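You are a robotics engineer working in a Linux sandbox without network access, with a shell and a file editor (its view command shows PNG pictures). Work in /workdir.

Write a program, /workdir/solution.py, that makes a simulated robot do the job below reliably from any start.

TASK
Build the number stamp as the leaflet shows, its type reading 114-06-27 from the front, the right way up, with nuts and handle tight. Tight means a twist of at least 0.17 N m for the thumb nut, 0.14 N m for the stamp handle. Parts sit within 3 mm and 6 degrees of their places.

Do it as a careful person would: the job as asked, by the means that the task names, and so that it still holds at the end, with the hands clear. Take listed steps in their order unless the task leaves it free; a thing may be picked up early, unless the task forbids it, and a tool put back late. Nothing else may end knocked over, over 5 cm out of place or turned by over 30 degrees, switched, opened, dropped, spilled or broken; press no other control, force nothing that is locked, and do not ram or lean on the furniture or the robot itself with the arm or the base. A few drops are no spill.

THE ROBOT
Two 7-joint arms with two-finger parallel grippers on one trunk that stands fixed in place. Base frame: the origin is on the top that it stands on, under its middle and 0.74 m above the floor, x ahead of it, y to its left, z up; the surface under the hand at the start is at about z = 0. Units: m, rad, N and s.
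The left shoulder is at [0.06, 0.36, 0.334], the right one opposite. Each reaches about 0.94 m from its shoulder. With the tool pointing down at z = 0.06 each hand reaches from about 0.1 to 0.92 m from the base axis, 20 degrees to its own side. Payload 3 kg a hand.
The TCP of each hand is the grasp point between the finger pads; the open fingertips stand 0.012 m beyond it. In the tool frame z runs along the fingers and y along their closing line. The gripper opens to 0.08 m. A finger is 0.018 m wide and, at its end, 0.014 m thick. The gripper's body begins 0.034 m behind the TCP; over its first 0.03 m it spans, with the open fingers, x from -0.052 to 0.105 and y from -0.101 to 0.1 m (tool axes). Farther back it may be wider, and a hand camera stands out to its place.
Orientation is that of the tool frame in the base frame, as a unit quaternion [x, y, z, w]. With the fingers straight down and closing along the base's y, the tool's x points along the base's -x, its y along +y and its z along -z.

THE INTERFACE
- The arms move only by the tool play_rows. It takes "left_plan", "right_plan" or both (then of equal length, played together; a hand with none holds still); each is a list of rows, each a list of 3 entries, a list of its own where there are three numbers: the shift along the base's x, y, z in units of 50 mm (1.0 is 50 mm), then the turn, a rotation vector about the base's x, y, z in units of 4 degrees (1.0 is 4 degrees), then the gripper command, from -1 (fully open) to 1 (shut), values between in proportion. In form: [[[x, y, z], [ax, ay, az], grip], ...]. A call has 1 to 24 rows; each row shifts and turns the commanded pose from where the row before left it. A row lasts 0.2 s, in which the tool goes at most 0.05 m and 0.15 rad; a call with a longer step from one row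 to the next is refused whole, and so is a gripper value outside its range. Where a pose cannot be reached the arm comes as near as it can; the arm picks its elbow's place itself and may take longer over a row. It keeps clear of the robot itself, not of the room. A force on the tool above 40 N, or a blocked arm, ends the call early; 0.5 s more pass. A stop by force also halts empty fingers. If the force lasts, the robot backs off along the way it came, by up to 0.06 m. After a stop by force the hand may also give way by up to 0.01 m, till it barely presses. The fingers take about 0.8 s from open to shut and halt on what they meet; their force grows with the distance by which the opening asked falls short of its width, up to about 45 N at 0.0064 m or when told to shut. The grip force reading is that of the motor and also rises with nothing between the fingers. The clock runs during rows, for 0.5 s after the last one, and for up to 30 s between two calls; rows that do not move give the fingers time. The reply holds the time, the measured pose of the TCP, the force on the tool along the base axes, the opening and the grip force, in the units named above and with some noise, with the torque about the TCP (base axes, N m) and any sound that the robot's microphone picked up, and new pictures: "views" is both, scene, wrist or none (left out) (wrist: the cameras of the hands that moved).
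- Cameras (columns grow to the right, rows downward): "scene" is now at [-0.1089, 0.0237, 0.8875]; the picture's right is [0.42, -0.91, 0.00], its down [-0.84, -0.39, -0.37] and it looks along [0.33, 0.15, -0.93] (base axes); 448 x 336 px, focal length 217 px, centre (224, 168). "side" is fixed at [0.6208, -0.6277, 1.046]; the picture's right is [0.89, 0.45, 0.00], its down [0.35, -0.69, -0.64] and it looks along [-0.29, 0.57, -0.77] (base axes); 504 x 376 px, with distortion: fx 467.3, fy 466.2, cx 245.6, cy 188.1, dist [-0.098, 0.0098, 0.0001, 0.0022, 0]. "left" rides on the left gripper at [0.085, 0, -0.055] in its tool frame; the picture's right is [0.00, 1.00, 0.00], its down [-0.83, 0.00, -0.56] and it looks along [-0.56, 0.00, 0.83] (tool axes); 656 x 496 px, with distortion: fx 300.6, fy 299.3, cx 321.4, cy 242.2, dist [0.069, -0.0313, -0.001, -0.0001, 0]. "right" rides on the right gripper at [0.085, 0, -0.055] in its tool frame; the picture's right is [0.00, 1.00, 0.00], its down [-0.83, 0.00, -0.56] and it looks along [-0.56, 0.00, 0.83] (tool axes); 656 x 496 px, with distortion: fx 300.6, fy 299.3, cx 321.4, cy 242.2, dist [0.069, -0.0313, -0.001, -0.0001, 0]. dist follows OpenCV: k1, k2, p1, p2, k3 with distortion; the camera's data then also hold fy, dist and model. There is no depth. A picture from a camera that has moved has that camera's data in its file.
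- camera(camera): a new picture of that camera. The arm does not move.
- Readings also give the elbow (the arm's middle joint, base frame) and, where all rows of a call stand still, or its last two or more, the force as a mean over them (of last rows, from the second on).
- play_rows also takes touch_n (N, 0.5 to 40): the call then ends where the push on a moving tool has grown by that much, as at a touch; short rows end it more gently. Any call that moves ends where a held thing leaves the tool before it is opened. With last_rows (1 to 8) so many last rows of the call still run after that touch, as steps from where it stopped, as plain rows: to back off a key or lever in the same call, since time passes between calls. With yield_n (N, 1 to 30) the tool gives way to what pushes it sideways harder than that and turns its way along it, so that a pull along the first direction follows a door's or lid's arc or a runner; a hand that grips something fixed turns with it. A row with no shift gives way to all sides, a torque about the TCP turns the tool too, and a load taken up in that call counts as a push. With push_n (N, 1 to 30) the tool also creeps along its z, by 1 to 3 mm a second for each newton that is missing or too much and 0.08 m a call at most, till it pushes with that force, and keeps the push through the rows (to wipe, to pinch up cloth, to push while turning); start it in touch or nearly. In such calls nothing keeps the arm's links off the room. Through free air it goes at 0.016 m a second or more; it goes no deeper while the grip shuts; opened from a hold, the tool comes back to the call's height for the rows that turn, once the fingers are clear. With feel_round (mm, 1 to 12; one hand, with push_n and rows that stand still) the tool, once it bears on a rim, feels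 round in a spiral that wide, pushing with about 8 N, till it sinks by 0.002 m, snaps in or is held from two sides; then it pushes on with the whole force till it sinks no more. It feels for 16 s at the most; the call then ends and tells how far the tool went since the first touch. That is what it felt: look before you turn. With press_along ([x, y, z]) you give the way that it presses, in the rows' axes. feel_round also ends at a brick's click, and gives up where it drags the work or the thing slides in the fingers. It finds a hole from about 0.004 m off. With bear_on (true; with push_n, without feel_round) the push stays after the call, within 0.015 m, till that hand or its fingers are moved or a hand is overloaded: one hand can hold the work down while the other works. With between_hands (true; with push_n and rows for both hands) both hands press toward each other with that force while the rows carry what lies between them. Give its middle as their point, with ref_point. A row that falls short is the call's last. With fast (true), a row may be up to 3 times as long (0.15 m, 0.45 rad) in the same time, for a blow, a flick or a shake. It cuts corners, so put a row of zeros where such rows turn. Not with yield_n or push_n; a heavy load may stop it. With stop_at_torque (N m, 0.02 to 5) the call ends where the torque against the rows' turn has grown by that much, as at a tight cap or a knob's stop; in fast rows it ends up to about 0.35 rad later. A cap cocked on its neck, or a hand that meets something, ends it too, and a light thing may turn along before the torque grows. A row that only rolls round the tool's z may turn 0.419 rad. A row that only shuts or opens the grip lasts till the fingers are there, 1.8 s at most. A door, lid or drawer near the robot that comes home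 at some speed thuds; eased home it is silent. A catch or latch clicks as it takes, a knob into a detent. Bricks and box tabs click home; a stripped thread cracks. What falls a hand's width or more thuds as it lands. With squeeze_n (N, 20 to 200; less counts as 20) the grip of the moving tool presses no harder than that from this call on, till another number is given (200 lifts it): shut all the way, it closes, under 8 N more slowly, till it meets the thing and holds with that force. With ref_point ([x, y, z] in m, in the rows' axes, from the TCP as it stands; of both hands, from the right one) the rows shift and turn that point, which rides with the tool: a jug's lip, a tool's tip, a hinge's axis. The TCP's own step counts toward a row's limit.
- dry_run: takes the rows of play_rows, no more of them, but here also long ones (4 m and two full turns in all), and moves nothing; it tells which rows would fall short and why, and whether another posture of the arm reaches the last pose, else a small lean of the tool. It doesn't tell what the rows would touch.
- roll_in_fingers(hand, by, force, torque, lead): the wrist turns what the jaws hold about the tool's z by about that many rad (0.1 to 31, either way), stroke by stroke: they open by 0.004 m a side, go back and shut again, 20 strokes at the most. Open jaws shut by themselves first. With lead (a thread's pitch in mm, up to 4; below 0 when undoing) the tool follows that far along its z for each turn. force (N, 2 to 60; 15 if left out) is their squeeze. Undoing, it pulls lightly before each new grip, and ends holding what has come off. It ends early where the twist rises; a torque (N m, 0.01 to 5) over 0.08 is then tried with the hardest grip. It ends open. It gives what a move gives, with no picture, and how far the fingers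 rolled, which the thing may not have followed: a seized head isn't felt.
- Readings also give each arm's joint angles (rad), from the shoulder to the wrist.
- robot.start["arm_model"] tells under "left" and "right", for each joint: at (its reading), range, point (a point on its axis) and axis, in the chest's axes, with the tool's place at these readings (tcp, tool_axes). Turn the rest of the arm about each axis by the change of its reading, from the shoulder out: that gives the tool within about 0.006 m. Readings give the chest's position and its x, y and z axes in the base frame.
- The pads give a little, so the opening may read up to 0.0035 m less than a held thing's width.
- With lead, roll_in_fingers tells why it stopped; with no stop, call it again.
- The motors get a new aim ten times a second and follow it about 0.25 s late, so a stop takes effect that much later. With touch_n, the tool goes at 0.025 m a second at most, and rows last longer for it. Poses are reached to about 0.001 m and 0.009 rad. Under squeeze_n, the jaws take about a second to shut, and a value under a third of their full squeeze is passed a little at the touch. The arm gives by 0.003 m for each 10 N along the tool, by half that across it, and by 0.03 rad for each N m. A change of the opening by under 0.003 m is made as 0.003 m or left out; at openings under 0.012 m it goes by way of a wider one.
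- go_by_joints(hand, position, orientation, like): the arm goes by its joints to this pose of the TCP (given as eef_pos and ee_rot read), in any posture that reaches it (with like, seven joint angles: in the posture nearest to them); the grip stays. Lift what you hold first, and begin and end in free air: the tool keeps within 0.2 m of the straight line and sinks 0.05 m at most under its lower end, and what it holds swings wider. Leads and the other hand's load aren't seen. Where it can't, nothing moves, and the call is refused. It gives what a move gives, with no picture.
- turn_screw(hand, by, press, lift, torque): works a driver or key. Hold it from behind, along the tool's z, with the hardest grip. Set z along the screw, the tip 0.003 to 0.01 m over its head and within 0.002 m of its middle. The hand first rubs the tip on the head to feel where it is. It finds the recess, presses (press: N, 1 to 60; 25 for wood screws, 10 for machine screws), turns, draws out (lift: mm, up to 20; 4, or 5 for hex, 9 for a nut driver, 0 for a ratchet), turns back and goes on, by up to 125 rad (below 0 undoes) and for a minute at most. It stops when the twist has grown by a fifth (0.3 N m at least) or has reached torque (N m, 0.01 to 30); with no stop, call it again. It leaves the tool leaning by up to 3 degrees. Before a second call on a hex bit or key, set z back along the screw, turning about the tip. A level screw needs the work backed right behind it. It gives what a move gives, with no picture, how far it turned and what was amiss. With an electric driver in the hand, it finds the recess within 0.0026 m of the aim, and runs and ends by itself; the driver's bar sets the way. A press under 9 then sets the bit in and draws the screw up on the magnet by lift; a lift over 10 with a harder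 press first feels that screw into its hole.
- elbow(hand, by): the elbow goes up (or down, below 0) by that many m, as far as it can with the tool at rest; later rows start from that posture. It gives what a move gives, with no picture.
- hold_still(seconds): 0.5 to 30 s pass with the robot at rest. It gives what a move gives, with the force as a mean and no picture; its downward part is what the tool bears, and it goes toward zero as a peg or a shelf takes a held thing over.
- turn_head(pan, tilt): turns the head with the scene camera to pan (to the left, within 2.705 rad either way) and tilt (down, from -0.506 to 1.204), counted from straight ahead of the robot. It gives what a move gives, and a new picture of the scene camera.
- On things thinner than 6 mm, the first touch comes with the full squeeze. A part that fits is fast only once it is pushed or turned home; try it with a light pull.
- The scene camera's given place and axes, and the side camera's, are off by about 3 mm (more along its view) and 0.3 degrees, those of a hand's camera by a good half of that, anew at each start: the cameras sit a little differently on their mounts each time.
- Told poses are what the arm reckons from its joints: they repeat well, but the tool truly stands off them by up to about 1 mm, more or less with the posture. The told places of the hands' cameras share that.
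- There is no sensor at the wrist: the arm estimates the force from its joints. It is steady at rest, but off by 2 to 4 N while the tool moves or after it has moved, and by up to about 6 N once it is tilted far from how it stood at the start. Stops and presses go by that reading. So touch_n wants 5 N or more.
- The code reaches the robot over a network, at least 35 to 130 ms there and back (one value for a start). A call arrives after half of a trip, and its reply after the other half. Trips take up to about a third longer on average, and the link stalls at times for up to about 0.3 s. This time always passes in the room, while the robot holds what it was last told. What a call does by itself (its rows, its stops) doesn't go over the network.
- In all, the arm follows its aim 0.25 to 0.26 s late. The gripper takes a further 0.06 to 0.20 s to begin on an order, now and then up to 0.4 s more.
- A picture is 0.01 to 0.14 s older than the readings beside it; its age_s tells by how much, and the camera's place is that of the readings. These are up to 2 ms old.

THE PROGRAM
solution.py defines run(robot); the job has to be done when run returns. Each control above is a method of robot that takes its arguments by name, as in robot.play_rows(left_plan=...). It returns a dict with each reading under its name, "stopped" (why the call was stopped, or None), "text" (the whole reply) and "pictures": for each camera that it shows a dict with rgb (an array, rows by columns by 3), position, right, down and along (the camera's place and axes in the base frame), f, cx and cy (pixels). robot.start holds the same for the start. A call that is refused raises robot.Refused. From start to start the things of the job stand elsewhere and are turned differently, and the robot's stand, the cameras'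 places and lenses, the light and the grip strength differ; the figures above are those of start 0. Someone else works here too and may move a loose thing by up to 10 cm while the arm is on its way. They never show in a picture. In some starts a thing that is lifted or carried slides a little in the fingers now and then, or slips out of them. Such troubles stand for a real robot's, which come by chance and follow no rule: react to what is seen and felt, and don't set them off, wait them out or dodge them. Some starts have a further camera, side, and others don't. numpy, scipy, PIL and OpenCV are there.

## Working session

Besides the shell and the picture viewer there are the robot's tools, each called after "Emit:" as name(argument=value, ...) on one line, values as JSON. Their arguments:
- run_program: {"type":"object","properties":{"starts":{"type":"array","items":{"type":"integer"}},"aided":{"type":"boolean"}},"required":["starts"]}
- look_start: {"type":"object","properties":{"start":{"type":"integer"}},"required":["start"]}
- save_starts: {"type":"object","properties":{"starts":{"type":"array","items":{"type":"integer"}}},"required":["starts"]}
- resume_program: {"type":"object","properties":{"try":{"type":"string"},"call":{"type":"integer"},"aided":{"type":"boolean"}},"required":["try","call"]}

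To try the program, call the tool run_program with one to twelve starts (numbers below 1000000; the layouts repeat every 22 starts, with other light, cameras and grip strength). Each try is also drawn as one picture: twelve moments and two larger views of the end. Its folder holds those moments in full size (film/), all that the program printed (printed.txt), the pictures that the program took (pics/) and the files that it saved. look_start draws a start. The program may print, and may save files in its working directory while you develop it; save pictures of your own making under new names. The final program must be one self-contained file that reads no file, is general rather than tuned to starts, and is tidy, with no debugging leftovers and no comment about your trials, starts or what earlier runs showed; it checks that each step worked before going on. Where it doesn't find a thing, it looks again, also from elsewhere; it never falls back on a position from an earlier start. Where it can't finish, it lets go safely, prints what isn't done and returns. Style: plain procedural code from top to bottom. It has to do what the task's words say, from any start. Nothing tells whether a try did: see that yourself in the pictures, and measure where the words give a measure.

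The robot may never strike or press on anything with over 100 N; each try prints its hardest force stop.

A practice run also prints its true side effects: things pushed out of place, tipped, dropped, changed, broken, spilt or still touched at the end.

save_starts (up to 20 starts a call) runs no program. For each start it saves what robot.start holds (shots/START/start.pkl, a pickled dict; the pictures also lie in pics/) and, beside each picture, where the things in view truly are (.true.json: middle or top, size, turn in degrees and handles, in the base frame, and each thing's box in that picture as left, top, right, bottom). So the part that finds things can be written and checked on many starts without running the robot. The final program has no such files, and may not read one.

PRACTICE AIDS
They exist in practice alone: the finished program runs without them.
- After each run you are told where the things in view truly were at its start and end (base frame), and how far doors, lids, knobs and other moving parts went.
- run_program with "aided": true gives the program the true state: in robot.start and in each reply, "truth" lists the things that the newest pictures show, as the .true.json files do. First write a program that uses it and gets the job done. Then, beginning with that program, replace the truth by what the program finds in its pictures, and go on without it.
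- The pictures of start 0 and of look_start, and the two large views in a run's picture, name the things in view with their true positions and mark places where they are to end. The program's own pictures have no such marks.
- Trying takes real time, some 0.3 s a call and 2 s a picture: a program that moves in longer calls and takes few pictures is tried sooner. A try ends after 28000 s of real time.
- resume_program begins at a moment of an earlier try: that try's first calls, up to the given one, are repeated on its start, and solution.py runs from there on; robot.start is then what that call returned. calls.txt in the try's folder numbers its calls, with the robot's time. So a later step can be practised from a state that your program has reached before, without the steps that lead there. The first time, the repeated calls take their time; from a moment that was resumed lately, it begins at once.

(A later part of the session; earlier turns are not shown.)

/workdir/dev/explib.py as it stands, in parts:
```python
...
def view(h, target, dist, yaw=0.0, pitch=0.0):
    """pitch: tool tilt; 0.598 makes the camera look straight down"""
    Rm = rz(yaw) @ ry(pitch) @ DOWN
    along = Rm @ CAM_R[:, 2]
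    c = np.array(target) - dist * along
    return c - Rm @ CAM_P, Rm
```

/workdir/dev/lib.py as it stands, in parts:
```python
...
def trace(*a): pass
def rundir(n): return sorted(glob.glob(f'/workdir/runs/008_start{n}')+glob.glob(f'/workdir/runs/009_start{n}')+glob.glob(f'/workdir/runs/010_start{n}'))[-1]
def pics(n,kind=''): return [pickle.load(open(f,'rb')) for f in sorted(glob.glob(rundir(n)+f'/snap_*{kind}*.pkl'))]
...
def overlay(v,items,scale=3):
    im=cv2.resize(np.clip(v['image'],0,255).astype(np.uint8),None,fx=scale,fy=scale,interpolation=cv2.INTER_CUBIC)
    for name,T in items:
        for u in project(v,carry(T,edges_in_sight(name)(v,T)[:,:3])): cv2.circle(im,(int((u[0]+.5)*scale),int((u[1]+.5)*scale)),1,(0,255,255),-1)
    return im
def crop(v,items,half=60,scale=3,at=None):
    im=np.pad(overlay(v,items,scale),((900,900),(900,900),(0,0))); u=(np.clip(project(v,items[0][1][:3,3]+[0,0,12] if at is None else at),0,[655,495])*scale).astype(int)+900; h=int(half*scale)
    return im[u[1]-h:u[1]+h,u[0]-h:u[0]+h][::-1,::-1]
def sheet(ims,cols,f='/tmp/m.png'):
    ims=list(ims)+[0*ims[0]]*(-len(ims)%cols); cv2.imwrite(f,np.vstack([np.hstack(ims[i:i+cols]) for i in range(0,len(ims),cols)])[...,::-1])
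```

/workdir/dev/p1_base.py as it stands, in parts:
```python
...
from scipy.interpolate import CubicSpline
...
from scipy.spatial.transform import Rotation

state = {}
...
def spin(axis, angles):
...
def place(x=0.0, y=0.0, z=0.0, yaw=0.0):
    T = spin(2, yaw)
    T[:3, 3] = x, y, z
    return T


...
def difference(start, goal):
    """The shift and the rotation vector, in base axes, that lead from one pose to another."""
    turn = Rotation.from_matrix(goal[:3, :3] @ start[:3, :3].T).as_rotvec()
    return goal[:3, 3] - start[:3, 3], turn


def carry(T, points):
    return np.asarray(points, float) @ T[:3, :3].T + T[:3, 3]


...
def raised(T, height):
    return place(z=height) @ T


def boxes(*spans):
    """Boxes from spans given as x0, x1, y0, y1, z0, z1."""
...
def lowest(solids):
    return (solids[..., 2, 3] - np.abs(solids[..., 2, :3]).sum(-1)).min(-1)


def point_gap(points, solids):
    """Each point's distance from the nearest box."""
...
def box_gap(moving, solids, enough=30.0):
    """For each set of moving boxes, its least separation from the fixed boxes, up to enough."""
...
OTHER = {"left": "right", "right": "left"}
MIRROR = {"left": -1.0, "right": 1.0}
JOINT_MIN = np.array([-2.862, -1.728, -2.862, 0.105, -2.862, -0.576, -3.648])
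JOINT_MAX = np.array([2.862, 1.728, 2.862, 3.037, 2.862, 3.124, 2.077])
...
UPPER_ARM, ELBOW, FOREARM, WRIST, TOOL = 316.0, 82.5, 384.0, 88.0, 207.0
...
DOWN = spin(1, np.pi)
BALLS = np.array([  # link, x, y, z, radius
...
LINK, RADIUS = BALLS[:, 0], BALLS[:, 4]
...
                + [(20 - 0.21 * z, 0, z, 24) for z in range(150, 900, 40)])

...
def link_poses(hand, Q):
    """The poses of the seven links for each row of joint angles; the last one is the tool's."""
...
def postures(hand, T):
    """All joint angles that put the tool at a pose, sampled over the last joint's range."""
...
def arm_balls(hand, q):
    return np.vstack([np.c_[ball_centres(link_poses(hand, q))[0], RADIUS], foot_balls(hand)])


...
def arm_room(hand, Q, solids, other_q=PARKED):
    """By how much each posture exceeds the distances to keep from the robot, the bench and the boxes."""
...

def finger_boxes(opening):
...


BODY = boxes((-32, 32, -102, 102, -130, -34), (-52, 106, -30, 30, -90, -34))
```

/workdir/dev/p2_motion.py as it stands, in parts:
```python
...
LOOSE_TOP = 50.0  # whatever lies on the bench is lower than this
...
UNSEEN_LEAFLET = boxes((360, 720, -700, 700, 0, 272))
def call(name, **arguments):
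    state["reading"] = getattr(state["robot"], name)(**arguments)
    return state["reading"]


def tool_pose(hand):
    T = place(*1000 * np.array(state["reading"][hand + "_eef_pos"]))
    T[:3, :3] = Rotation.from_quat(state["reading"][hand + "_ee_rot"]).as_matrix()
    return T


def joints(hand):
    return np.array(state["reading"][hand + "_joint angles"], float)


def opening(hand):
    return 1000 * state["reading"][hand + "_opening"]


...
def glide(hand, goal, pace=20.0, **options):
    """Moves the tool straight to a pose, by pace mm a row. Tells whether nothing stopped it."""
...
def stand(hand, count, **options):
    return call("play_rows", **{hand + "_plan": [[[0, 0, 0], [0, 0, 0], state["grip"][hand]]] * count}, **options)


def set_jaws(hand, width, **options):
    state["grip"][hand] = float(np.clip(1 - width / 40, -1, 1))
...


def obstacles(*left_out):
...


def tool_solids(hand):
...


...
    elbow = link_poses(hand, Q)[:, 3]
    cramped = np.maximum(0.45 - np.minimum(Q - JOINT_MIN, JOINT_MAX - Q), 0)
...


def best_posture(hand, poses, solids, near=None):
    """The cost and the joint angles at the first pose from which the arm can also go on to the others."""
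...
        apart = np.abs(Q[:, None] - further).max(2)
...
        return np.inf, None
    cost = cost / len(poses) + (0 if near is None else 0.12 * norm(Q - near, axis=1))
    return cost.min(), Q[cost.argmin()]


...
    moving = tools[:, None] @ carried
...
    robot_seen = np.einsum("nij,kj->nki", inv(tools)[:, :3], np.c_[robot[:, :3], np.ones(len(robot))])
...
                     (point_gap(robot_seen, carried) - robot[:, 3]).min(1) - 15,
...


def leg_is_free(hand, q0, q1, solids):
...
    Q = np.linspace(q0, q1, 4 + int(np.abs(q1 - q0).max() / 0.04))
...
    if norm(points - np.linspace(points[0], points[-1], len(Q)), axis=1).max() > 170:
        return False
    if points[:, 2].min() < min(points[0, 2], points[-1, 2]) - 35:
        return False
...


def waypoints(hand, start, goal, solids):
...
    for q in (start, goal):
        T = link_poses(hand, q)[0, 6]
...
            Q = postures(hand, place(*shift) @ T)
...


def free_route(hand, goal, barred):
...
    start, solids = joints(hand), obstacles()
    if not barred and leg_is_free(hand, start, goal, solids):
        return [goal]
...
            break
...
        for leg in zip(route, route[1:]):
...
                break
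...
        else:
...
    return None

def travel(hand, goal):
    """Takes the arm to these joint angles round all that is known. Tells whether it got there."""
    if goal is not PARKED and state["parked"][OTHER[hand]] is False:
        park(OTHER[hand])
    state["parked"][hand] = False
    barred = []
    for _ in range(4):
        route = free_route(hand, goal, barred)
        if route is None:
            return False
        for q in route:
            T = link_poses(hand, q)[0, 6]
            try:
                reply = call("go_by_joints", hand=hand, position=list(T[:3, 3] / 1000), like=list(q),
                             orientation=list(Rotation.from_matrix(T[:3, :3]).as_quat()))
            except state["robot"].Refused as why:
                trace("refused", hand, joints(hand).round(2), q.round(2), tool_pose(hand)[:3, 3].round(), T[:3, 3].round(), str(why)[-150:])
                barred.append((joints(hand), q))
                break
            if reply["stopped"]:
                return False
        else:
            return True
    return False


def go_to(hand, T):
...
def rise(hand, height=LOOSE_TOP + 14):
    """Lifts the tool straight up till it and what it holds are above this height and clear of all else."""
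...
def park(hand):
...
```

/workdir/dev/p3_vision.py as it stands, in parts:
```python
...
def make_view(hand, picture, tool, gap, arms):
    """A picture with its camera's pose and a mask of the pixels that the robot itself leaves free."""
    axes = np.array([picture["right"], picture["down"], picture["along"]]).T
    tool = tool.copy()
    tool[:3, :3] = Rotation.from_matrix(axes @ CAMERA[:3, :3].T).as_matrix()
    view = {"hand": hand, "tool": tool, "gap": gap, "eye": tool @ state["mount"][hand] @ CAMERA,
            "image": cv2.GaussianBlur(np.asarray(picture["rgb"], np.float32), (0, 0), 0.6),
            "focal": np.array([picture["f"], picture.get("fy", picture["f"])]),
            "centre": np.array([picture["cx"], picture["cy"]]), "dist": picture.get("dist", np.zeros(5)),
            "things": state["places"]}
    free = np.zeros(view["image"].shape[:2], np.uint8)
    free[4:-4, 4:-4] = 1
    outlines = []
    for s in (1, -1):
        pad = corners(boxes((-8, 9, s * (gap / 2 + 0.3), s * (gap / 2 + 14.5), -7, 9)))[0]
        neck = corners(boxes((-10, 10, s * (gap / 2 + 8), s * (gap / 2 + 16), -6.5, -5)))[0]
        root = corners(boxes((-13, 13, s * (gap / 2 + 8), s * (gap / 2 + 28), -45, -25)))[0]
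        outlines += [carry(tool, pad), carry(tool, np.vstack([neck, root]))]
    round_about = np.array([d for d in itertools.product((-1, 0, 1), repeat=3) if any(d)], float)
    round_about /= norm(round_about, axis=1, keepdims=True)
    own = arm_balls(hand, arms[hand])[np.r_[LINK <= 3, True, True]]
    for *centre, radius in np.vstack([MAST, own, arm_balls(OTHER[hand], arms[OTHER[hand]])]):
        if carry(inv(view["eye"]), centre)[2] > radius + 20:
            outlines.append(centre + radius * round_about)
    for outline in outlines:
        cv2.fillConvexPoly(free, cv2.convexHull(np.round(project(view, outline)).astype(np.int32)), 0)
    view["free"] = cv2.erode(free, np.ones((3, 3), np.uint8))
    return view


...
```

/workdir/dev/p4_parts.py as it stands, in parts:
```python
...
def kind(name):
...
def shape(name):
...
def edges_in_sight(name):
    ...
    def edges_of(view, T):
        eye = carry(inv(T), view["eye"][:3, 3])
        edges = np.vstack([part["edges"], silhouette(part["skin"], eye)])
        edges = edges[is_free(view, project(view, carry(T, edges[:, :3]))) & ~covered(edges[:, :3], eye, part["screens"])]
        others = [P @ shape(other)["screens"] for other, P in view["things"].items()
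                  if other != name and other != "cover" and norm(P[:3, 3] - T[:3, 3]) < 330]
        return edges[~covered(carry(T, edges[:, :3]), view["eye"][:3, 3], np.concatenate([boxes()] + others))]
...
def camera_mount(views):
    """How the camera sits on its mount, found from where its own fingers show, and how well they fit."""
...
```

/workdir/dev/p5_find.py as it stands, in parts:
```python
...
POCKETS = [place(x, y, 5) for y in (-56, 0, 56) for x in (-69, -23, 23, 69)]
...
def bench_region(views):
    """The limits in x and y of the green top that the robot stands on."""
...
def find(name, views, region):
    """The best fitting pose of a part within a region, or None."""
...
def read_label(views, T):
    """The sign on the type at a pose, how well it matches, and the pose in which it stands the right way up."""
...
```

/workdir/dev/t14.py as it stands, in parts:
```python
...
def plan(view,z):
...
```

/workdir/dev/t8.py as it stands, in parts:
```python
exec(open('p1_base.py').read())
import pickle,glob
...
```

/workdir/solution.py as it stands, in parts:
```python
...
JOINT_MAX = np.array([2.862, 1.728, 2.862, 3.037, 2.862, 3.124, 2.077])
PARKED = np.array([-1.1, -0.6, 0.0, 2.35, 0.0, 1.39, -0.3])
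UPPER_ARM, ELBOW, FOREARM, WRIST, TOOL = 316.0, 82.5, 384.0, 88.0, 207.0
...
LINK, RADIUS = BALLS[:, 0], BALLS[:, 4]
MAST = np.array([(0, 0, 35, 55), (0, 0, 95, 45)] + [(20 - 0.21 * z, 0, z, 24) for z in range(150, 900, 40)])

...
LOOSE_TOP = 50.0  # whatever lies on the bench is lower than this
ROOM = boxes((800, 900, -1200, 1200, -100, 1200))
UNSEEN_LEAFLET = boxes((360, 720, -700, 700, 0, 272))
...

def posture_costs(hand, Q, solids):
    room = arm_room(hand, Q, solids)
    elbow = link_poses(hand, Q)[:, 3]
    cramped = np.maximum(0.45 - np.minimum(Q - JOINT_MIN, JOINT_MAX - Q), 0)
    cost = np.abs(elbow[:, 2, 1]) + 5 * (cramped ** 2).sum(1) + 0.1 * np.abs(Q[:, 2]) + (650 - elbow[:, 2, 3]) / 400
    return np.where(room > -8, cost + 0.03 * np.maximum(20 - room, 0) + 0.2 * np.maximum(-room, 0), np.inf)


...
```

```bash
cd /workdir/dev; python - <<'E'
s=open('p1_base.py').read()
s=s.replace('from scipy.spatial.transform','from scipy.sparse.csgraph import dijkstra\nfrom scipy.spatial.transform')
s=s.replace('PARKED = np.array([-1.1, -0.6, 0.0, 2.35, 0.0, 1.39, -0.3])','PARKED = np.array([0.0, -0.9, 0.0, 1.9, 0.0, 1.7, -0.3])')
s=s.replace('MAST = np.array([(0, 0, 35, 55), (0, 0, 95, 45)] + [','MAST = np.array([(0, 0, 35, 55), (0, 0, 95, 45), (-60, 0, 110, 35), (25, 0, 110, 32)]\n                + [')
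a=s.index('def finger_boxes'); b=s.index('BODY =')
s=s[:a]+'''def finger_boxes(opening):
    return boxes(*[(-width, width, s * opening / 2, s * (opening / 2 + thickness), z0, z1) for s in (1, -1)
                   for width, thickness, z0, z1 in ((9, 15, -7, FINGERTIP), (10.5, 22, -17, -7), (12, 28, -34, -17))])


'''+s[b:]
s=s.replace('DOWN = spin','FINGERTIP = 9.0\nDOWN = spin')
open('p1_base.py','w').write(s)

s=open('p2_motion.py').read()
s=s.replace('ROOM = boxes((800, 900, -1200, 1200, -100, 1200))','ROOM = boxes((670, 900, -1200, 1200, -100, 1200), (-300, 900, 800, 1200, 0, 290), (-300, 900, -1200, -800, 0, 290))')
a=s.index('def posture_costs'); b=s.index('def leg_is_free')
s=s[:a]+'''def roomy_postures(hand, T, solids):
    """The postures at a pose that keep their distances, and what each costs."""
    Q = postures(hand, T)
    elbow = link_poses(hand, Q)[:, 3]
    cramped = np.maximum(0.45 - np.minimum(Q - JOINT_MIN, JOINT_MAX - Q), 0)
    cost = (np.abs(elbow[:, 2, 1]) + 5 * (cramped ** 2).sum(1) + 0.1 * np.abs(Q[:, 2])
            + 0.5 * np.maximum(np.abs(Q[:, 4]) - 1.6, 0) + (650 - elbow[:, 2, 3]) / 400)
    order = np.argsort(cost)[:90:2]
    Q, cost = Q[order], cost[order]
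    room = arm_room(hand, Q, solids) if len(Q) else cost
    return Q[room > -8], (cost + 0.03 * np.maximum(20 - room, 0) + 0.2 * np.maximum(-room, 0))[room > -8]


def best_posture(hand, poses, solids, near=None):
    """The cost and the joint angles at the first pose from which the arm can also go on to the others."""
    Q, cost = roomy_postures(hand, poses[0], solids)
    for T in poses[1:] if len(Q) else []:
        further, further_cost = roomy_postures(hand, T, solids)
        apart = np.abs(Q[:, None] - further).max(2)
        cost = cost + np.where(apart < 0.7, further_cost + apart, np.inf).min(1, initial=np.inf)
    if not np.isfinite(cost).any():
        return np.inf, None
    cost = cost / len(poses) + (0 if near is None else 0.12 * norm(Q - near, axis=1))
    return cost.min(), Q[cost.argmin()]


'''+s[b:]
a=s.index('def waypoints'); b=s.index('def travel')
s=s[:a]+'''def waypoints(hand, start, goal, solids):
    """Postures through which a route might lead: above its ends, in the open and scattered between."""
    found = [[swing, -0.3, 0, 2.25, 0, 1.19, start[6] + share * (goal[6] - start[6])]
             for swing, share in itertools.product((-0.5, 0.2, 0.8), (0, 0.5, 1))]
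    for q in (start, goal):
        T = link_poses(hand, q)[0, 6]
        for shift in ((0, 0, 40), (0, 0, 100), (0, 0, 180), (60, 0, 60), (80, 0, 150), (-60, 0, 150)):
            Q = postures(hand, place(*shift) @ T)
            found += list(Q[np.argsort(norm(Q - q, axis=1))[:1]])
    chance = np.random.default_rng(0)
    scattered = start + chance.uniform(0, 1, (400, 1)) * (goal - start) + chance.normal(0, 0.3, (400, 7))
    scattered = np.clip(scattered, JOINT_MIN + 0.1, JOINT_MAX - 0.1)
    Q = np.vstack([found, scattered[link_poses(hand, scattered)[:, 6, 2, 3] > 130]])
    return Q[clearances(hand, Q, solids).min(0) > -4][:70]


def free_route(hand, goal, barred):
    """The shortest chain of free legs to a posture, leaving out the legs that are barred, or None."""
    start, solids = joints(hand), obstacles()
    if not barred and leg_is_free(hand, start, goal, solids):
        return [goal]
    nodes = np.vstack([start, goal, waypoints(hand, start, goal, solids)])
    heights = link_poses(hand, nodes)[:, 6, 2, 3] / 1000
    lengths = np.abs(nodes[:, None] - nodes).max(2) + 0.5 + heights + heights[:, None]
    for a, b in barred:
        lengths[np.ix_(norm(nodes - a, axis=1) < 0.15, norm(nodes - b, axis=1) < 0.15)] = np.inf
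    free = set()
    for _ in range(400):
        before, route = dijkstra(lengths, indices=0, return_predecessors=True)[1], [1]
        if before[1] < 0:
            break
        while route[0]:
            route.insert(0, before[route[0]])
        for leg in zip(route, route[1:]):
            if leg not in free and not leg_is_free(hand, *nodes[list(leg)], solids):
                lengths[leg] = np.inf
                break
            free.add(leg)
        else:
            return nodes[route[1:]]
    return None


'''+s[b:]
a=s.index('def leg_is_free'); b=s.index('def waypoints')
s=s[:a]+'''def clearances(hand, Q, solids):
    """For each posture, the spare room over the bench, beside the boxes, from the robot, and of the arm."""
    tools, carried = link_poses(hand, Q)[:, 6], tool_solids(hand)
    moving = tools[:, None] @ carried
    robot = np.vstack([MAST, arm_balls(OTHER[hand], joints(OTHER[hand])), arm_balls(hand, PARKED)[[2, 3, -2, -1]]])
    robot_seen = np.einsum("nij,kj->nki", inv(tools)[:, :3], np.c_[robot[:, :3], np.ones(len(robot))])
    return np.array([lowest(moving) - LOOSE_TOP - 8, box_gap(moving, solids) - 15,
                     (point_gap(robot_seen, carried) - robot[:, 3]).min(1) - 15,
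                     arm_room(hand, Q, solids, joints(OTHER[hand]))])


def leg_is_free(hand, q0, q1, solids):
    """Whether the straight way through joint space keeps as clear of everything as its ends do."""
    Q = np.linspace(q0, q1, 4 + int(np.abs(q1 - q0).max() / 0.04))
    points = link_poses(hand, Q)[:, 6, :3, 3]
    if norm(points - np.linspace(points[0], points[-1], len(Q)), axis=1).max() > 170:
        return False
    if points[:, 2].min() < min(points[0, 2], points[-1, 2]) - 35:
        return False
    return all(room.min() >= min(0, room[0] - 3, room[-1] - 3) for room in clearances(hand, Q, solids))


'''+s[b:]
open('p2_motion.py','w').write(s)
E
cat > p6_plan.py <<'E'


# ---------------------------------------------------------------- choosing grasps

TILTS = np.radians([0, 10, -10, 20, -20, 30, -30, 40, -40, 50, 60, 70])
ROUND = [(yaw, 0, 0) for yaw in range(0, 360, 20)]
HOLDS = {  # turns of the jaws (degrees, width's change, cost); width; places along it; fingertip heights with their costs
    "frame": ([(0, 0, 0), (180, 0, 0)], 32, (0, 25, -25, 50, -50, 75, -75, 100, -100), ((2, 0), (7.7, 0.1))),
    "type": ([(0, 0, 0), (180, 0, 0), (90, -6, 0.8), (270, -6, 0.8)], 20, (0,), ((20, 0), (26, 0.5))),
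    "cover": ([(0, 0, 0), (180, 0, 0)], 30, (0, 25, -25, 50, -50, 75, -75, 100, -100), ((0.3, 0),)),
    "nut": (ROUND, 23, (0,), ((4, 0),)),
    "handle": (ROUND, 30, (0,), ((19, 0),)),
}


def grasps(name):
    """The ways to hold a part, cheapest first: cost, the tool's pose in the part's axes, width."""
    turns, width, places, floors = HOLDS[kind(name)]
    found = []
    for (yaw, change, turn_cost), x, (floor, floor_cost), tilt in itertools.product(turns, places, floors, TILTS):
        z = floor + FINGERTIP * np.cos(tilt) + 9 * abs(np.sin(tilt))
        cost = turn_cost + floor_cost + (x / 55) ** 2 + 2 * abs(tilt) + 2 * tilt ** 2
        found.append((cost, place(x, 0, z, np.radians(yaw)) @ spin(1, tilt) @ DOWN, width + change))
    return sorted(found, key=lambda grasp: grasp[0])


def hover_above(tool, carried, solids):
    """The pose straight above a tool pose at which the hand and what it carries are free to travel."""
    lifts = np.arange(30.0, 130, 10)
    moving = np.array([raised(tool, lift) for lift in lifts])[:, None] @ carried
    clear = (lowest(moving) >= LOOSE_TOP + 12) & (box_gap(moving, solids) >= 16)
    return raised(tool, lifts[clear.argmax()] if clear.any() else 70)


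def access(name, hand, T, grasp, drops=(0,)):
    """How a hand can come down to hold a part at a pose: cost, posture above it, jaws' opening, drop."""
    _, G, width = grasp
    solids = obstacles(name)
    near = solids[point_gap_each(T[:3, 3], solids) < 260]
    for drop, spare in itertools.product(drops, (16, 10, 6)):
        tool = raised(T, drop) @ G
        path = np.array([raised(tool, lift) for lift in (0, 15, 30)])[:, None]
        fingers, body = path @ finger_boxes(width + spare), path @ BODY
        if box_gap(fingers, near).min() > 0.2 and lowest(fingers).min() > 0 and min(box_gap(body, near).min(), lowest(body).min()) > 3:
            carried = np.concatenate([BODY, finger_boxes(width + spare), inv(G) @ shape(name)["solids"]])
            cost, q = best_posture(hand, [hover_above(tool, carried, near), tool], solids)
            return cost + (16 - spare) / 25 + drop / 10, q, width + spare, drop
    return np.inf, None, 0, 0


def point_gap_each(point, solids):
    return np.array([point_gap(point, [solid]) for solid in solids])


def plan_move(name, T, goals, drops=(0,), barred=(), limit=14.0):
    """The cheapest way for one hand to take a part from a pose to one of the goals, or None."""
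    best, known = None, {}
    for (index, grasp), hand in itertools.product(enumerate(grasps(name)), OTHER):
        if grasp[0] + 0.6 > limit:
            break
        if (hand, index) in barred:
            continue
        taking = access(name, hand, T, grasp)
        for goal in goals if grasp[0] + taking[0] + 0.3 < limit else []:
            key = hand, grasp[2], (np.round(goal @ grasp[1], 1) + 0).tobytes()
            if key not in known:
                known[key] = access(name, hand, goal, grasp, drops)
            cost = grasp[0] + taking[0] + known[key][0]
            if cost < limit:
                best = {"cost": cost, "hand": hand, "index": index, "grasp": grasp, "goal": goal, "take": taking, "put": known[key]}
                limit = cost - 0.1
    return best
E
cat > t23.py <<'E'
from lib import *
ORDER='03-47186-215'; TEXT='114-06-27'
def load(n):
    state['places'],state['bench']=pickle.load(open(f'/tmp/places{n}.pkl','rb')); P=state['places']
    for k in ('rack','jig'):
        if P[k][1,0]>0: P[k]=P[k]@spin(2,np.pi)
    for k,s in enumerate(ORDER): P[f'type {k}']=P['rack']@POCKETS[k]
    state['reading']={h+'_joint angles':PARKED for h in OTHER}; state['reading'].update({h+'_opening':.04 for h in OTHER}); state['held']={}
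    return P
def show(p):
    if p is None: return 'NONE'
    G=p['grasp'][1]; return '%s%.1f(t%.0f%s%s%s)'%(p['hand'][0].upper(),p['cost'],np.degrees(np.arcsin(G[2,0])),' x%d'%G[0,3] if G[0,3] else '',' n' if p['grasp'][2]==14 else '',' d%d'%p['put'][3] if p['put'][3] else '')
def jobs(P):
    F=P['jig']@place(z=17); yield 'frame',[F],(0,)
    used=set()
    for i,ch in enumerate(TEXT):
        k=[k for k,s in enumerate(ORDER) if s==ch and k not in used][0]; used.add(k)
        g=F@place(18*(i-4),0,0); yield f'type {k}',[g,g@spin(2,np.pi)][:1+(ch=='-')],(0,11)
    C=F@place(z=33.3); C=raised(F,36); yield 'cover',[C,C@spin(2,np.pi)],(0,)
    for name,x,z in (('nut 1',-100,5.5),('nut 2',100,5.5),('handle',0,8.4)): yield name,[C@place(x,0,z,a) for a in np.radians(range(0,360,20))],(0,)
if __name__=='__main__':
  print(link_poses('left',PARKED)[0,[3,5,6],:3,3], link_poses('left',PARKED)[0,6,:3,2])
  for n in map(int,sys.argv[1:]) if sys.argv[1:] else range(22):
    P=load(n); s=''; t0=time.time()
    for name,goals,drops in jobs(P):
        p=plan_move(name,P[name],goals,drops); s+=' '+name[0]+':'+show(p); P[name]=goals[0]
    print(n,'(%d,%d)'%tuple(P['jig'][:2,3]),s,'%.0fs'%(time.time()-t0),flush=True)
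E
export OMP_NUM_THREADS=1; (python t23.py 0 1 2 3 4 5 6 7 8 9 10 > /tmp/a.txt 2>&1 &) ; timeout 550 python t23.py 11 12 13 14 15 16 17 18 19 20 21; cat /tmp/a.txt
```

```text
[[-136.25  360.    595.05]
 [ 142.3   360.    871.95]
 [ 310.33  360.    722.42]] [ 0.43  0.   -0.9 ]
11 (244,0)  f:R2.5(t-10 x25) t:R2.1(t-10) t:R0.8(t-0) t:R0.6(t-0) t:R1.4(t-10) t:NONE t:R0.7(t-0) t:L1.6(t-0) t:L1.5(t-0) t:L2.4(t10) c:L1.0(t-0) n:R0.5(t-0) n:L0.6(t-0) h:L0.8(t-0) 8s
12 (245,99)  f:L1.4(t-0) t:R2.3(t10) t:R1.0(t-0) t:L2.7(t-10) t:L2.3(t10) t:L2.3(t-0) t:R1.4(t-0) t:L1.1(t-0) t:L1.3(t-0) t:L1.7(t-0) c:R0.5(t-0) n:R0.7(t-0) n:L0.4(t-0) h:L1.4(t-0) 10s
13 (245,-100)  f:R1.4(t10 x-25) t:L0.4(t-0) t:L0.4(t-0) t:L0.4(t-0) t:L0.4(t-0) t:L1.0(t-0) t:L0.4(t-0) t:L0.5(t-0) t:L0.4(t-0) t:L1.0(t-0) c:NONE n:L0.7(t-0) n:L0.7(t-0) h:L1.3(t-10) 7s
14 (244,99)  f:L1.8(t10 x25) t:L2.4(t-10) t:R1.5(t-10) t:R1.9(t-0) t:L2.3(t10) t:L3.3(t10) t:R1.4(t-0) t:L1.5(t-0) t:L1.5(t-0) t:L1.7(t-0) c:L1.1(t-0) n:R0.7(t-0) n:L0.4(t-0) h:R0.4(t-0) 8s
15 (245,-49)  f:R0.7(t-0) t:R0.5(t-0) t:L0.5(t-0) t:R0.5(t-0) t:R0.6(t-0) t:R1.2(t-0) t:L0.6(t-0) t:L1.4(t10) t:L0.5(t-0) t:L0.9(t-0) c:NONE n:R0.4(t-0) n:L0.8(t-0) h:R1.3(t10) 6s
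16 (195,49)  f:R2.5(t-10) t:R1.1(t-10) t:R0.6(t-0) t:R0.4(t-0) t:R0.5(t-0) t:L2.4(t10) t:R0.5(t-0) t:R1.2(t-0) t:R0.9(t-0) t:R2.0(t-0) c:R0.4(t-0) n:R1.0(t-0) n:L0.5(t-0) h:L1.3(t-0) 7s
17 (245,0)  f:L0.6(t-0) t:L2.9(t-10) t:R1.5(t-0) t:L2.8(t10) t:L5.7(t-10 n d11) t:L5.6(t-10 n d11) t:L1.9(t-10) t:L1.5(t-0) t:L1.5(t-0) t:L2.0(t-10) c:L1.3(t-10 x-25) n:R0.4(t-0) n:L0.6(t-0) h:L0.8(t-0) 9s
18 (245,99)  f:L1.2(t-0) t:L2.7(t-0) t:R1.2(t-0) t:L5.8(t-10 n d11) t:L3.5(t20) t:L2.6(t10) t:L2.5(t10) t:L1.4(t-0) t:L1.7(t10) t:L1.6(t-0) c:L1.2(t-0 x25) n:R0.7(t-0) n:L0.4(t-0) h:L2.2(t-10) 12s
19 (246,0)  f:L1.3(t-10 x25) t:L2.5(t-10) t:R0.8(t-0) t:L2.6(t10) t:L5.1(t-10 n d11) t:L5.0(t-10 n d11) t:L1.8(t-10) t:L1.5(t-0) t:L1.5(t-0) t:L1.8(t-10) c:R1.9(t-0 x-25) n:R0.4(t-0) n:L0.5(t-0) h:L0.6(t-0) 9s
20 (245,99)  f:L1.3(t-0 x25) t:R1.7(t-0) t:R1.5(t-10) t:R0.7(t-0) t:R1.4(t-10) t:L2.4(t10) t:R0.8(t-0) t:L1.4(t-0) t:L1.3(t-0) t:L1.6(t-0) c:R0.4(t-0) n:R1.5(t-20) n:L1.3(t20) h:R0.5(t-0) 8s
21 (195,48)  f:R2.7(t-10) t:L2.7(t10) t:R1.1(t-0) t:L5.9(t-10 n d11) t:R6.3(t-20 n d11) t:L3.2(t10) t:L2.5(t-10) t:R1.6(t-0) t:L1.7(t-0) t:L2.0(t-0) c:R1.9(t-10) n:R1.4(t-0) n:L0.4(t-0) h:L1.0(t-0) 15s
[[-136.25  360.    595.05]
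 [ 142.3   360.    871.95]
 [ 310.33  360.    722.42]] [ 0.43  0.   -0.9 ]
0 (245,199)  f:R1.3(t-0) t:L2.9(t-10) t:L2.7(t-10) t:L3.4(t10) t:L4.6(t30) t:L3.3(t10) t:L2.6(t10) t:L2.4(t10) t:L2.3(t10) t:L2.7(t10) c:R0.6(t-0) n:R2.0(t-10) n:R0.5(t-0) h:R0.7(t-0) 17s
1 (243,200)  f:L1.7(t-0) t:L2.8(t-10) t:L2.5(t-10) t:L3.2(t-10) t:L3.3(t-10) t:L2.8(t10) t:L2.5(t-10) t:L2.1(t-10) t:L2.1(t10) t:L2.5(t10) c:NONE n:R2.1(t-10) n:R1.7(t-20) h:L1.9(t10) 23s
2 (245,100)  f:L1.1(t-0 x25) t:L2.7(t-10) t:R2.1(t-0) t:L5.9(t-10 n d11) t:L6.4(t-10 n d11) t:L3.1(t10) t:L2.4(t10) t:L1.8(t10) t:L1.9(t-0) t:L1.9(t-0) c:R0.7(t-0) n:R0.7(t-0) n:R0.5(t-0) h:L1.6(t-10) 12s
3 (244,-1)  f:R8.5(t30 x100) t:L2.4(t-10) t:R0.6(t-0) t:L2.2(t10) t:L3.0(t20) t:L5.0(t-10 n d11) t:R0.8(t-0) t:L1.5(t-0) t:R1.2(t-0) t:L1.9(t-10) c:NONE n:R0.4(t-0) n:L1.2(t-0) h:R1.1(t-0) 17s
4 (244,-100)  f:R3.7(t-10 x-50) t:R1.0(t-0) t:R0.8(t-0) t:R0.8(t-0) t:R1.0(t-0) t:L3.2(t-10) t:L1.0(t-0) t:L1.8(t-0) t:L1.6(t-0) t:L2.3(t10) c:NONE n:R0.8(t-0) n:L0.9(t-0) h:R2.0(t10) 13s
```

```bash
cd /workdir/dev; cat /tmp/a.txt | tail -6; python - <<'E'
s=open('p3_vision.py').read()
s=s.replace('''            "things": state["places"]}''','''            "held": {name: tool @ in_hand for name, in_hand in filter(None, [state["held"].get(hand)])}}''')
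open('p3_vision.py','w').write(s)
s=open('p4_parts.py').read()
s=s.replace('in view["things"].items()','in {**state["places"], **view["held"]}.items()')
open('p4_parts.py','w').write(s)
E
cat > p7_do.py <<'E'


# ---------------------------------------------------------------- looking round

SURVEY = {"left": [(230, 480, 400), (380, 300, 430), (380, 60, 430), (200, 150, 400)],
          "right": [(230, -480, 400), (380, -300, 430), (200, -170, 400)]}
THINGS = ("leaflet", "jig", "rack", "frame", "rest", "cover", "handle", "nut 1", "nut 2")


def looking_down(x, y, z, yaw=0.0):
    """The tool's pose that puts its camera at a point, looking straight down."""
    return place(x, y, z, yaw) @ spin(1, 0.598) @ DOWN @ place(-85, 0, 55)


def clear_the_way():
    for hand in OTHER:
        T = tool_pose(hand)
        glide(hand, raised(T, max(0, 345 - T[2, 3])))
        glide(hand, place(min(0, 480 - T[0, 3])) @ tool_pose(hand))
    for hand in sorted(OTHER, key=lambda h: tool_pose(h)[1, 3] * MIRROR[h]):
        park(hand)


def calibrate(hand):
    views = []
    for width in (16, 46, 80):
        set_jaws(hand, width)
        views.append(look(hand))
    state["mount"][hand], met = camera_mount(views)
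    trace("mount", hand, state["mount"][hand][:3, 3], met)


def survey():
    views = []
    for hand, points in SURVEY.items():
        for point in points:
            if go_to(hand, looking_down(*point)):
                if point == points[0]:
                    calibrate(hand)
                views.append(look(hand))
    state["bench"] = bench_region(views)
    for name in THINGS:
        T = find(name, views, state["bench"])
        if T is not None:
            state["places"][name] = T
    for k, pocket in enumerate(POCKETS):
        T, met = fit("type", views, state["places"]["rack"] @ pocket, (3, 3, 0, 0, 0, 0), (2, 2, 0, 0, 0, 0.03))
        sign, match, T = read_label(views, T)
        trace("type", k, sign, round(match, 2), round(met, 2))
        if match > 0.5:
            state["places"][f"type {sign} {k}"] = T
E
cat > dbg.py <<'E'


import pickle, time, os
np.set_printoptions(precision=2, suppress=True, linewidth=250)
def trace(*a):
    open('trace.txt', 'a').write('[%d %.0f] ' % (state.get('calls', 0), state['reading']['clock']) + ' '.join(str(round(x, 2) if isinstance(x, float) else x) for x in a) + '\n')
class Counted:
    def __init__(s, r): s.r = r; s.Refused = r.Refused; s.start = r.start
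    def __getattr__(s, n):
        def f(**k):
            state['calls'] = state.get('calls', 0) + 1
            out = getattr(s.r, n)(**k)
            if out.get('truth'): state['truth'] = out['truth']
            if out.get('stopped'): trace('STOP', n, out['stopped'])
            return out
        return f
_look = look
def look(hand):
    v = _look(hand); state['n'] = state.get('n', 0) + 1; v['n'] = state['n']
    pickle.dump(({**v, 'image': np.clip(v['image'] + .5, 0, 255).astype(np.uint8), 'truth': state.get('truth')}, dict(state['places'])), open('v%03d.pkl' % state['n'], 'wb'))
    return v
_fit = fit
def fit(name, views, T, *a, **k):
    U, met = _fit(name, views, T, *a, **k)
    if state.get('logfits'):
        d = difference(T, U); trace('  fit', name, [v.get('n') for v in views], 'at', U[:3, 3], 'moved', d[0], np.degrees(d[1]), 'met', float(met))
        pickle.dump((name, [v.get('n') for v in views], U), open('fits.pkl', 'ab'))
    return U, met
def checkpoint(tag):
    trace('CHECKPOINT', tag); pickle.dump({k: v for k, v in state.items() if k not in ('robot', 'reading')}, open(f'state_{tag}.pkl', 'wb'))
def begin(robot, file=None):
    state.update(robot=Counted(robot), reading=robot.start, places={}, held={}, grip={h: -1.0 for h in OTHER}, parked={h: None for h in OTHER}, mount={h: np.eye(4) for h in OTHER})
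    if file: state.update(pickle.load(open(file, 'rb')))
def force(hand): return np.array(state['reading'][hand + '_contact_force'])
def tell(tag, hand):
    r = state['reading']; trace(tag, tool_pose(hand)[:3, 3], 'F', force(hand), 'M', r[hand + '_moment'], 'open', opening(hand), 'grip', r[hand + '_grasp_force'], '|', ' / '.join(l for l in r['text'].split('\n') if not l.startswith(('left_', 'right_', 'chest', 'head', 'clock', 'truth')))[:420])
E
cat > x1.py <<'E'

def take(name, plan):
    hand = plan['hand']; _, G, width = plan['grasp']; _, q, wide, _ = plan['take']
    set_jaws(hand, wide); trace('travel', travel(hand, q))
    views = [look(hand)]
    T, met = fit(name, views, state['places'][name], (6, 6, 0, 0, 0, 0.04), (3, 3, 0, 0, 0, 0.03))
    glide(hand, raised(T @ G, 18), 10); views.append(look(hand))
    T, met = fit(name, views[1:], T, (0,) * 6, (2, 2, 0, 0, 0, 0.02))
    glide(hand, T @ G, 5, touch_n=8); tell('at grasp', hand); trace('err', *difference(T @ G, tool_pose(hand)))
    set_jaws(hand, 0); stand(hand, 3); tell('closed', hand)
    del state['places'][name]; state['held'][hand] = name, inv(tool_pose(hand)) @ T
    rise(hand); call('hold_still', seconds=1); tell('lifted', hand)
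    in_hand(hand, look(hand))
def in_hand(hand, v):
    name, H = state['held'][hand]
    T, met = fit(name, [v], v['tool'] @ H, (3, 2, 0, 0, 0.04, 0.02), (2, 1.5, 1, 0.02, 0.03, 0.02), pivot=v['tool'])
    state['held'][hand] = name, inv(v['tool']) @ T; v['held'][name] = T
def run(robot):
    begin(robot); clear_the_way(); survey(); state['logfits'] = True
    P = state['places']
    if P['jig'][1, 0] > 0: P['jig'] = P['jig'] @ spin(2, np.pi)
    checkpoint('survey')
    hand = 'right'; set_jaws(hand, 30); go_to(hand, place(400, -400, 80) @ DOWN); glide(hand, place(400, -400, 20) @ DOWN, 10); stand(hand, 3); tell('above', hand)
    glide(hand, place(400, -400, 2) @ DOWN, 1, touch_n=6); tell('bench', hand); stand(hand, 3); tell('bench', hand); rise(hand)
    goal = P['jig'] @ place(z=17); plan = plan_move('frame', P['frame'], [goal]); hand = plan['hand']; trace(plan)
    take('frame', plan); trace('travel', travel(hand, plan['put'][1]))
    for h in (None, 14):
        if h: glide(hand, raised(P['jig'], 17 + h) @ inv(state['held'][hand][1]), 10)
        v = look(hand); in_hand(hand, v); P['jig'], met = fit('jig', [v], P['jig'], (3, 3, 0, 0, 0, 0.01), (2, 2, 0, 0, 0, 0.01))
    checkpoint('over')
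    aim = raised(P['jig'], 17) @ inv(state['held'][hand][1])
    glide(hand, raised(aim, 9), 3); trace('err', *difference(aim, tool_pose(hand))); stand(hand, 3); tell('near', hand)
    glide(hand, raised(aim, -3), 1.5, touch_n=8); tell('down', hand); trace('err', *difference(aim, tool_pose(hand)))
    look(hand); set_jaws(hand, 46); state['held'][hand] = None; P['frame'] = raised(P['jig'], 17); rise(hand); v = look(hand)
    P['frame'], met = fit('frame', [v], P['frame'], (3, 3, 0, 0, 0, 0.01), (2, 2, 2, 0.02, 0.02, 0.01))
    checkpoint('frame')
E
cat > mk.sh <<'E'
cd /workdir/dev; cat p1_base.py p2_motion.py p3_vision.py p4_parts.py p5_find.py p6_plan.py p7_do.py "$@" > ../solution.py; python -m pyflakes ../solution.py 2>/dev/null; python -c "compile(open('../solution.py').read(),'s','exec')"
E
sh mk.sh dbg.py x1.py
```

```text
5 (244,-200)  f:R2.4(t-0) t:L1.1(t-0) t:L0.6(t-0) t:L3.2(t-0 n d11) t:R2.3(t20) t:L1.7(t-0) t:L0.8(t-0) t:L1.6(t-0) t:R1.9(t-10) t:R2.2(t10) c:R2.2(t10) n:R1.4(t10) n:L1.3(t-0) h:R1.7(t10) 17s
6 (244,199)  f:L1.4(t-0) t:L2.6(t-10) t:L2.2(t-10) t:L2.9(t-10) t:L2.7(t-10) t:L2.8(t-0) t:L2.5(t-10) t:L1.9(t-0) t:L1.9(t10) t:L2.0(t10) c:R1.0(t-0 x-25) n:R2.1(t-10) n:R0.5(t-0) h:R0.7(t-0) 16s
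7 (245,-101)  f:R1.1(t-0) t:R0.9(t-0) t:R0.8(t-0) t:R1.5(t10) t:R1.3(t-0) t:L3.3(t-10) t:L1.1(t-0) t:R2.0(t-10) t:L1.6(t-0) t:R2.3(t-10) c:L0.5(t-0) n:L0.6(t-0) n:L1.8(t20) h:L0.9(t-0) 8s
8 (243,0)  f:R4.5(t10 x-75) t:R0.6(t-0) t:R0.6(t-0) t:R0.5(t-0) t:R0.8(t-0) t:L1.9(t-0) t:R0.6(t-0) t:L0.8(t-0) t:L1.0(t-0) t:R1.4(t-0) c:R1.7(t-0) n:R0.7(t-0) n:L0.6(t-0) h:L0.8(t-0) 8s
9 (244,99)  f:L1.4(t-0) t:R1.5(t-10) t:R1.0(t-0) t:R1.8(t-0) t:R2.2(t-0) t:L2.2(t-0) t:R0.7(t-0) t:L1.0(t-0) t:L1.2(t-0) t:L1.3(t-0) c:L1.5(t-10) n:R0.7(t-0) n:L0.5(t-0) h:R0.7(t-0) 6s
10 (245,0)  f:L0.5(t-0) t:R1.3(t-10) t:R0.6(t-0) t:R0.5(t-0) t:R1.0(t-0) t:L2.3(t10) t:R0.6(t-0) t:R1.2(t-0) t:L1.0(t-0) t:L1.5(t-0) c:L1.5(t-10 x25) n:R0.4(t-0) n:L0.7(t-0) h:L0.7(t-0) 3s
```

Emit:
run_program(starts=[10], aided=true)

```text
start 10: the program ran to its end; ended at 90 s after 68 calls; force stops 0; side effects: none; picture: runs/011_start10/film.png
truly, at the start (base frame, m): stamp frame middle [0.328, -0.046, 0.023], turned -72.0 degrees; number type middle [0.313, 0.285, 0.023], turned -80.0 degrees; number type middle [0.376, 0.249, 0.023], turned -80.0 degrees; number type middle [0.274, 0.185, 0.023], turned -80.0 degrees; dash type middle [0.361, 0.34, 0.023], turned -80.0 degrees; number type middle [0.25, 0.321, 0.023], turned -80.0 degrees; number type middle [0.329, 0.195, 0.023], turned -80.0 degrees; dash type middle [0.266, 0.231, 0.023], turned -80.0 degrees; number type middle [0.369, 0.295, 0.023], turned -80.0 degrees; number type middle [0.306, 0.331, 0.023], turned -80.0 degrees; stamp cover middle [0.137, -0.153, 0.008], turned 97.0 degrees; thumb nut middle [0.428, -0.142, 0.008], turned 8.0 degrees; thumb nut middle [0.391, -0.263, 0.008], turned -125.0 degrees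; stamp handle middle [0.469, -0.24, 0.018], turned -78.0 degrees; stamp leaflet middle [0.58, 0.035, 0.133], turned -86.0 degrees; cover rest middle [0.29, -0.29, 0.006], turned -90.0 degrees
truly, at the end (base frame, m): stamp frame middle [0.238, 0.0, 0.04], turned -90.0 degrees; number type middle [0.313, 0.285, 0.023], turned -80.0 degrees; number type middle [0.376, 0.249, 0.023], turned -80.0 degrees; number type middle [0.274, 0.185, 0.023], turned -80.0 degrees; dash type middle [0.361, 0.34, 0.023], turned -80.0 degrees; number type middle [0.25, 0.321, 0.023], turned -80.0 degrees; number type middle [0.329, 0.195, 0.023], turned -80.0 degrees; dash type middle [0.266, 0.231, 0.023], turned -80.0 degrees; number type middle [0.369, 0.295, 0.023], turned -80.0 degrees; number type middle [0.306, 0.331, 0.023], turned -80.0 degrees; stamp cover middle [0.137, -0.153, 0.008], turned 97.0 degrees; thumb nut middle [0.428, -0.142, 0.008], turned 8.0 degrees; thumb nut middle [0.391, -0.263, 0.008], turned -125.0 degrees; stamp handle middle [0.469, -0.24, 0.018], turned -78.0 degrees; spare type middle [0.384, 0.204, 0.023], turned -80.0 degrees; spare type middle [0.321, 0.24, 0.023], turned -80.0 degrees
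```

```bash
cd /workdir/dev; grep -v -e '] find' -e '] type' ../runs/011_start10/trace.txt | cut -c1-520
cat > vw.py <<'E'
from lib import *
# vw.py rundir cols half scale n n n ... : views with the fits drawn
d='/workdir/runs/'+sys.argv[1]; cols=int(sys.argv[2]); half=int(sys.argv[3]); sc=float(sys.argv[4])
fits=[]
if os.path.exists(d+'/fits.pkl'):
    f=open(d+'/fits.pkl','rb')
    while True:
        try: fits.append(pickle.load(f))
        except EOFError: break
ims=[]
for n in map(int,sys.argv[5:]):
    v,state['places']=pickle.load(open(d+'/v%03d.pkl'%n,'rb'))
    items=list({a:(a,U) for a,ns,U in fits if n in ns}.values())
    im=overlay(v,items,sc)[::-1,::-1] if not half else crop(v,items,half,sc,at=carry(v['tool'],[0,0,18]))
    im=im.copy(); cv2.putText(im,str(n),(5,20),0,.7,(255,255,0),2); ims.append(im)
sheet(ims,cols)
E
python vw.py 011_start10 3 0 1 14 15 16 17 18 19 20
```

```text
[6 6] refused right [ 0.45 -0.22  0.08  2.28  0.02  1.08  0.52] [ 0.  -0.9  0.   1.9  0.   1.7 -0.3] [ 470. -114.  345.] [ 310. -360.  722.] it found no way there; nothing moved
[8 8] refused right [-0.04 -0.35 -0.16  2.38  0.01  1.35  0.24] [ 0.  -0.9  0.   1.9  0.   1.7 -0.3] [ 440. -432.  337.] [ 310. -360.  722.] it found no way there; nothing moved
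[17 18] mount left [-0.71  2.    1.92] 0.9887676
[32 35] mount right [ 0.01 -0.79  0.83] 0.99341726
[37 39] CHECKPOINT survey
[41 56] above [ 399.5 -399.5   20.3] F [-0.2 -1.8  0.7] M [0.05, -0.22, 0.43] open 29.8 grip 0.0 | right joints allow a turn about the tool's z of: [3.142, -4.538]
[42 56] STOP play_rows stopped in row 11 (right hand): the force on the tool changed by as much as was asked; the commanded pose now lies on the row's line, as far along as the tool got
[42 59] bench [ 399.7 -399.5   12.5] F [-0.6 -0.3 -0.6] M [-0.14, -0.09, 0.21] open 29.8 grip 0.1 | right joints allow a turn about the tool's z of: [3.142, -4.538] / stopped in row 11 (right hand): the force on the tool changed by as much as was asked; the commanded pose now lies on the row's line, as far along as the tool got
[43 60] bench [ 399.7 -399.5   12.5] F [-0.8  0.  -0.6] M [-0.15, -0.09, 0.22] open 29.8 grip 0.0 | right joints allow a turn about the tool's z of: [3.142, -4.538]
[44 62] {'cost': np.float64(0.47391226395542185), 'hand': 'left', 'index': 0, 'grasp': (np.float64(0.0), array([[-1.,  0.,  0.,  0.],
       [ 0.,  1.,  0.,  0.],
       [-0.,  0., -1., 11.],
       [ 0.,  0.,  0.,  1.]]), 32), 'goal': array([[ -0.  ,   1.  ,   0.  , 244.91],
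       [ -1.  ,  -0.  ,   0.  ,   0.16],
       [  0.  ,   0.  ,   1.  ,  17.  ],
       [  0.  ,   0.  ,   0.  ,   1.  ]]), 'take': (np.float64(0.25653919576253703), array([ 0.95,  0.31,  0.02,  2.43, -0.02,  0.4 , -0.26]), 48, 0), 'put': (np.float64(0.21737306819288482), array([ 1.1 ,  0.16, -0.01,  2.7 ,  0.  ,  0.27, -0.48]), 48, 0)}
[48 70] travel True
[49 70]   fit frame [14] at [334.9  -45.08   0.  ] moved [ 0.97 -1.29  0.  ] [ 0.    0.   -0.03] met 0.93
[51 72]   fit frame [15] at [335.03 -45.35   0.  ] moved [ 0.12 -0.27  0.  ] [0.   0.   0.09] met 0.81
[52 72] STOP play_rows stopped in row 4 (left hand): the force on the tool changed by as much as was asked; the commanded pose now lies on the row's line, as far along as the tool got
[52 74] at grasp [335.  -45.4  18.5] F [0.1 1.3 1.2] M [0.03, -0.02, -0.03] open 47.8 grip 0.2 | left joints allow a turn about the tool's z of: [4.189, -3.142] / stopped in row 4 (left hand): the force on the tool changed by as much as was asked; the commanded pose now lies on the row's line, as far along as the tool got
[52 74] err [-0.03 -0.05  7.5 ] [-0.    0.01 -0.01]
[54 76] closed [334.9 -45.3  18.5] F [-0.3 -0.1  0.8] M [0.02, 0.03, -0.11] open 31.9 grip 41.3 | left joints allow a turn about the tool's z of: [4.189, -3.142]
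[56 80] lifted [335.5 -45.5  83.8] F [-0.8  0.9 -5.2] M [-0.22, -0.08, -0.1] open 31.9 grip 41.1 | 
[57 80]   fit frame [16] at [335.3  -45.04  65.63] moved [-0.33  0.45  0.33] [-0.27 -0.06 -0.05] met 0.86
[58 81] travel True
[59 81]   fit frame [17] at [244.37   0.48  60.14] moved [0.12 0.13 0.21] [ 0.09 -0.3  -0.01] met 0.92
[59 81]   fit jig [17] at [245.7    0.16   0.  ] moved [ 0.79 -0.    0.  ] [ 0.    0.   -0.35] met 0.89
[61 83]   fit frame [18] at [246.2   -0.43  30.82] moved [ 0.01 -0.01 -0.02] [-0.02 -0.01  0.  ] met 0.94
[61 83]   fit jig [18] at [245.35  -2.43   0.  ] moved [-0.34 -2.59  0.  ] [0.   0.   0.35] met 0.86
[61 83] CHECKPOINT over
[62 84] err [0.82 0.85 8.62] [-0.01 -0.   -0.01]
[63 85] near [246.2  -2.3  43.8] F [-0.7  0.4 -2.3] M [-0.03, 0.03, 0.14] open 31.9 grip 40.6 | left joints allow a turn about the tool's z of: [4.014, -3.316]
[64 85] STOP play_rows stopped in row 7 (left hand): the force on the tool changed by as much as was asked; the commanded pose now lies on the row's line, as far along as the tool got
[64 87] down [245.3  -2.2  36.8] F [-1.2  0.2 -0.6] M [0.02, -0.02, 0.03] open 31.9 grip 41.1 | left joints allow a turn about the tool's z of: [4.014, -3.316] / stopped in row 7 (left hand): the force on the tool changed by as much as was asked; the commanded pose now lies on the row's line, as far along as the tool got
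[64 87] err [-0.08  0.85  1.82] [ 0.  0. -0.]
[68 90]   fit frame [20] at [244.82  -1.47  17.55] moved [-0.54  0.96  0.55] [-0.07  0.32 -0.19] met 0.96
[68 90] CHECKPOINT frame
```

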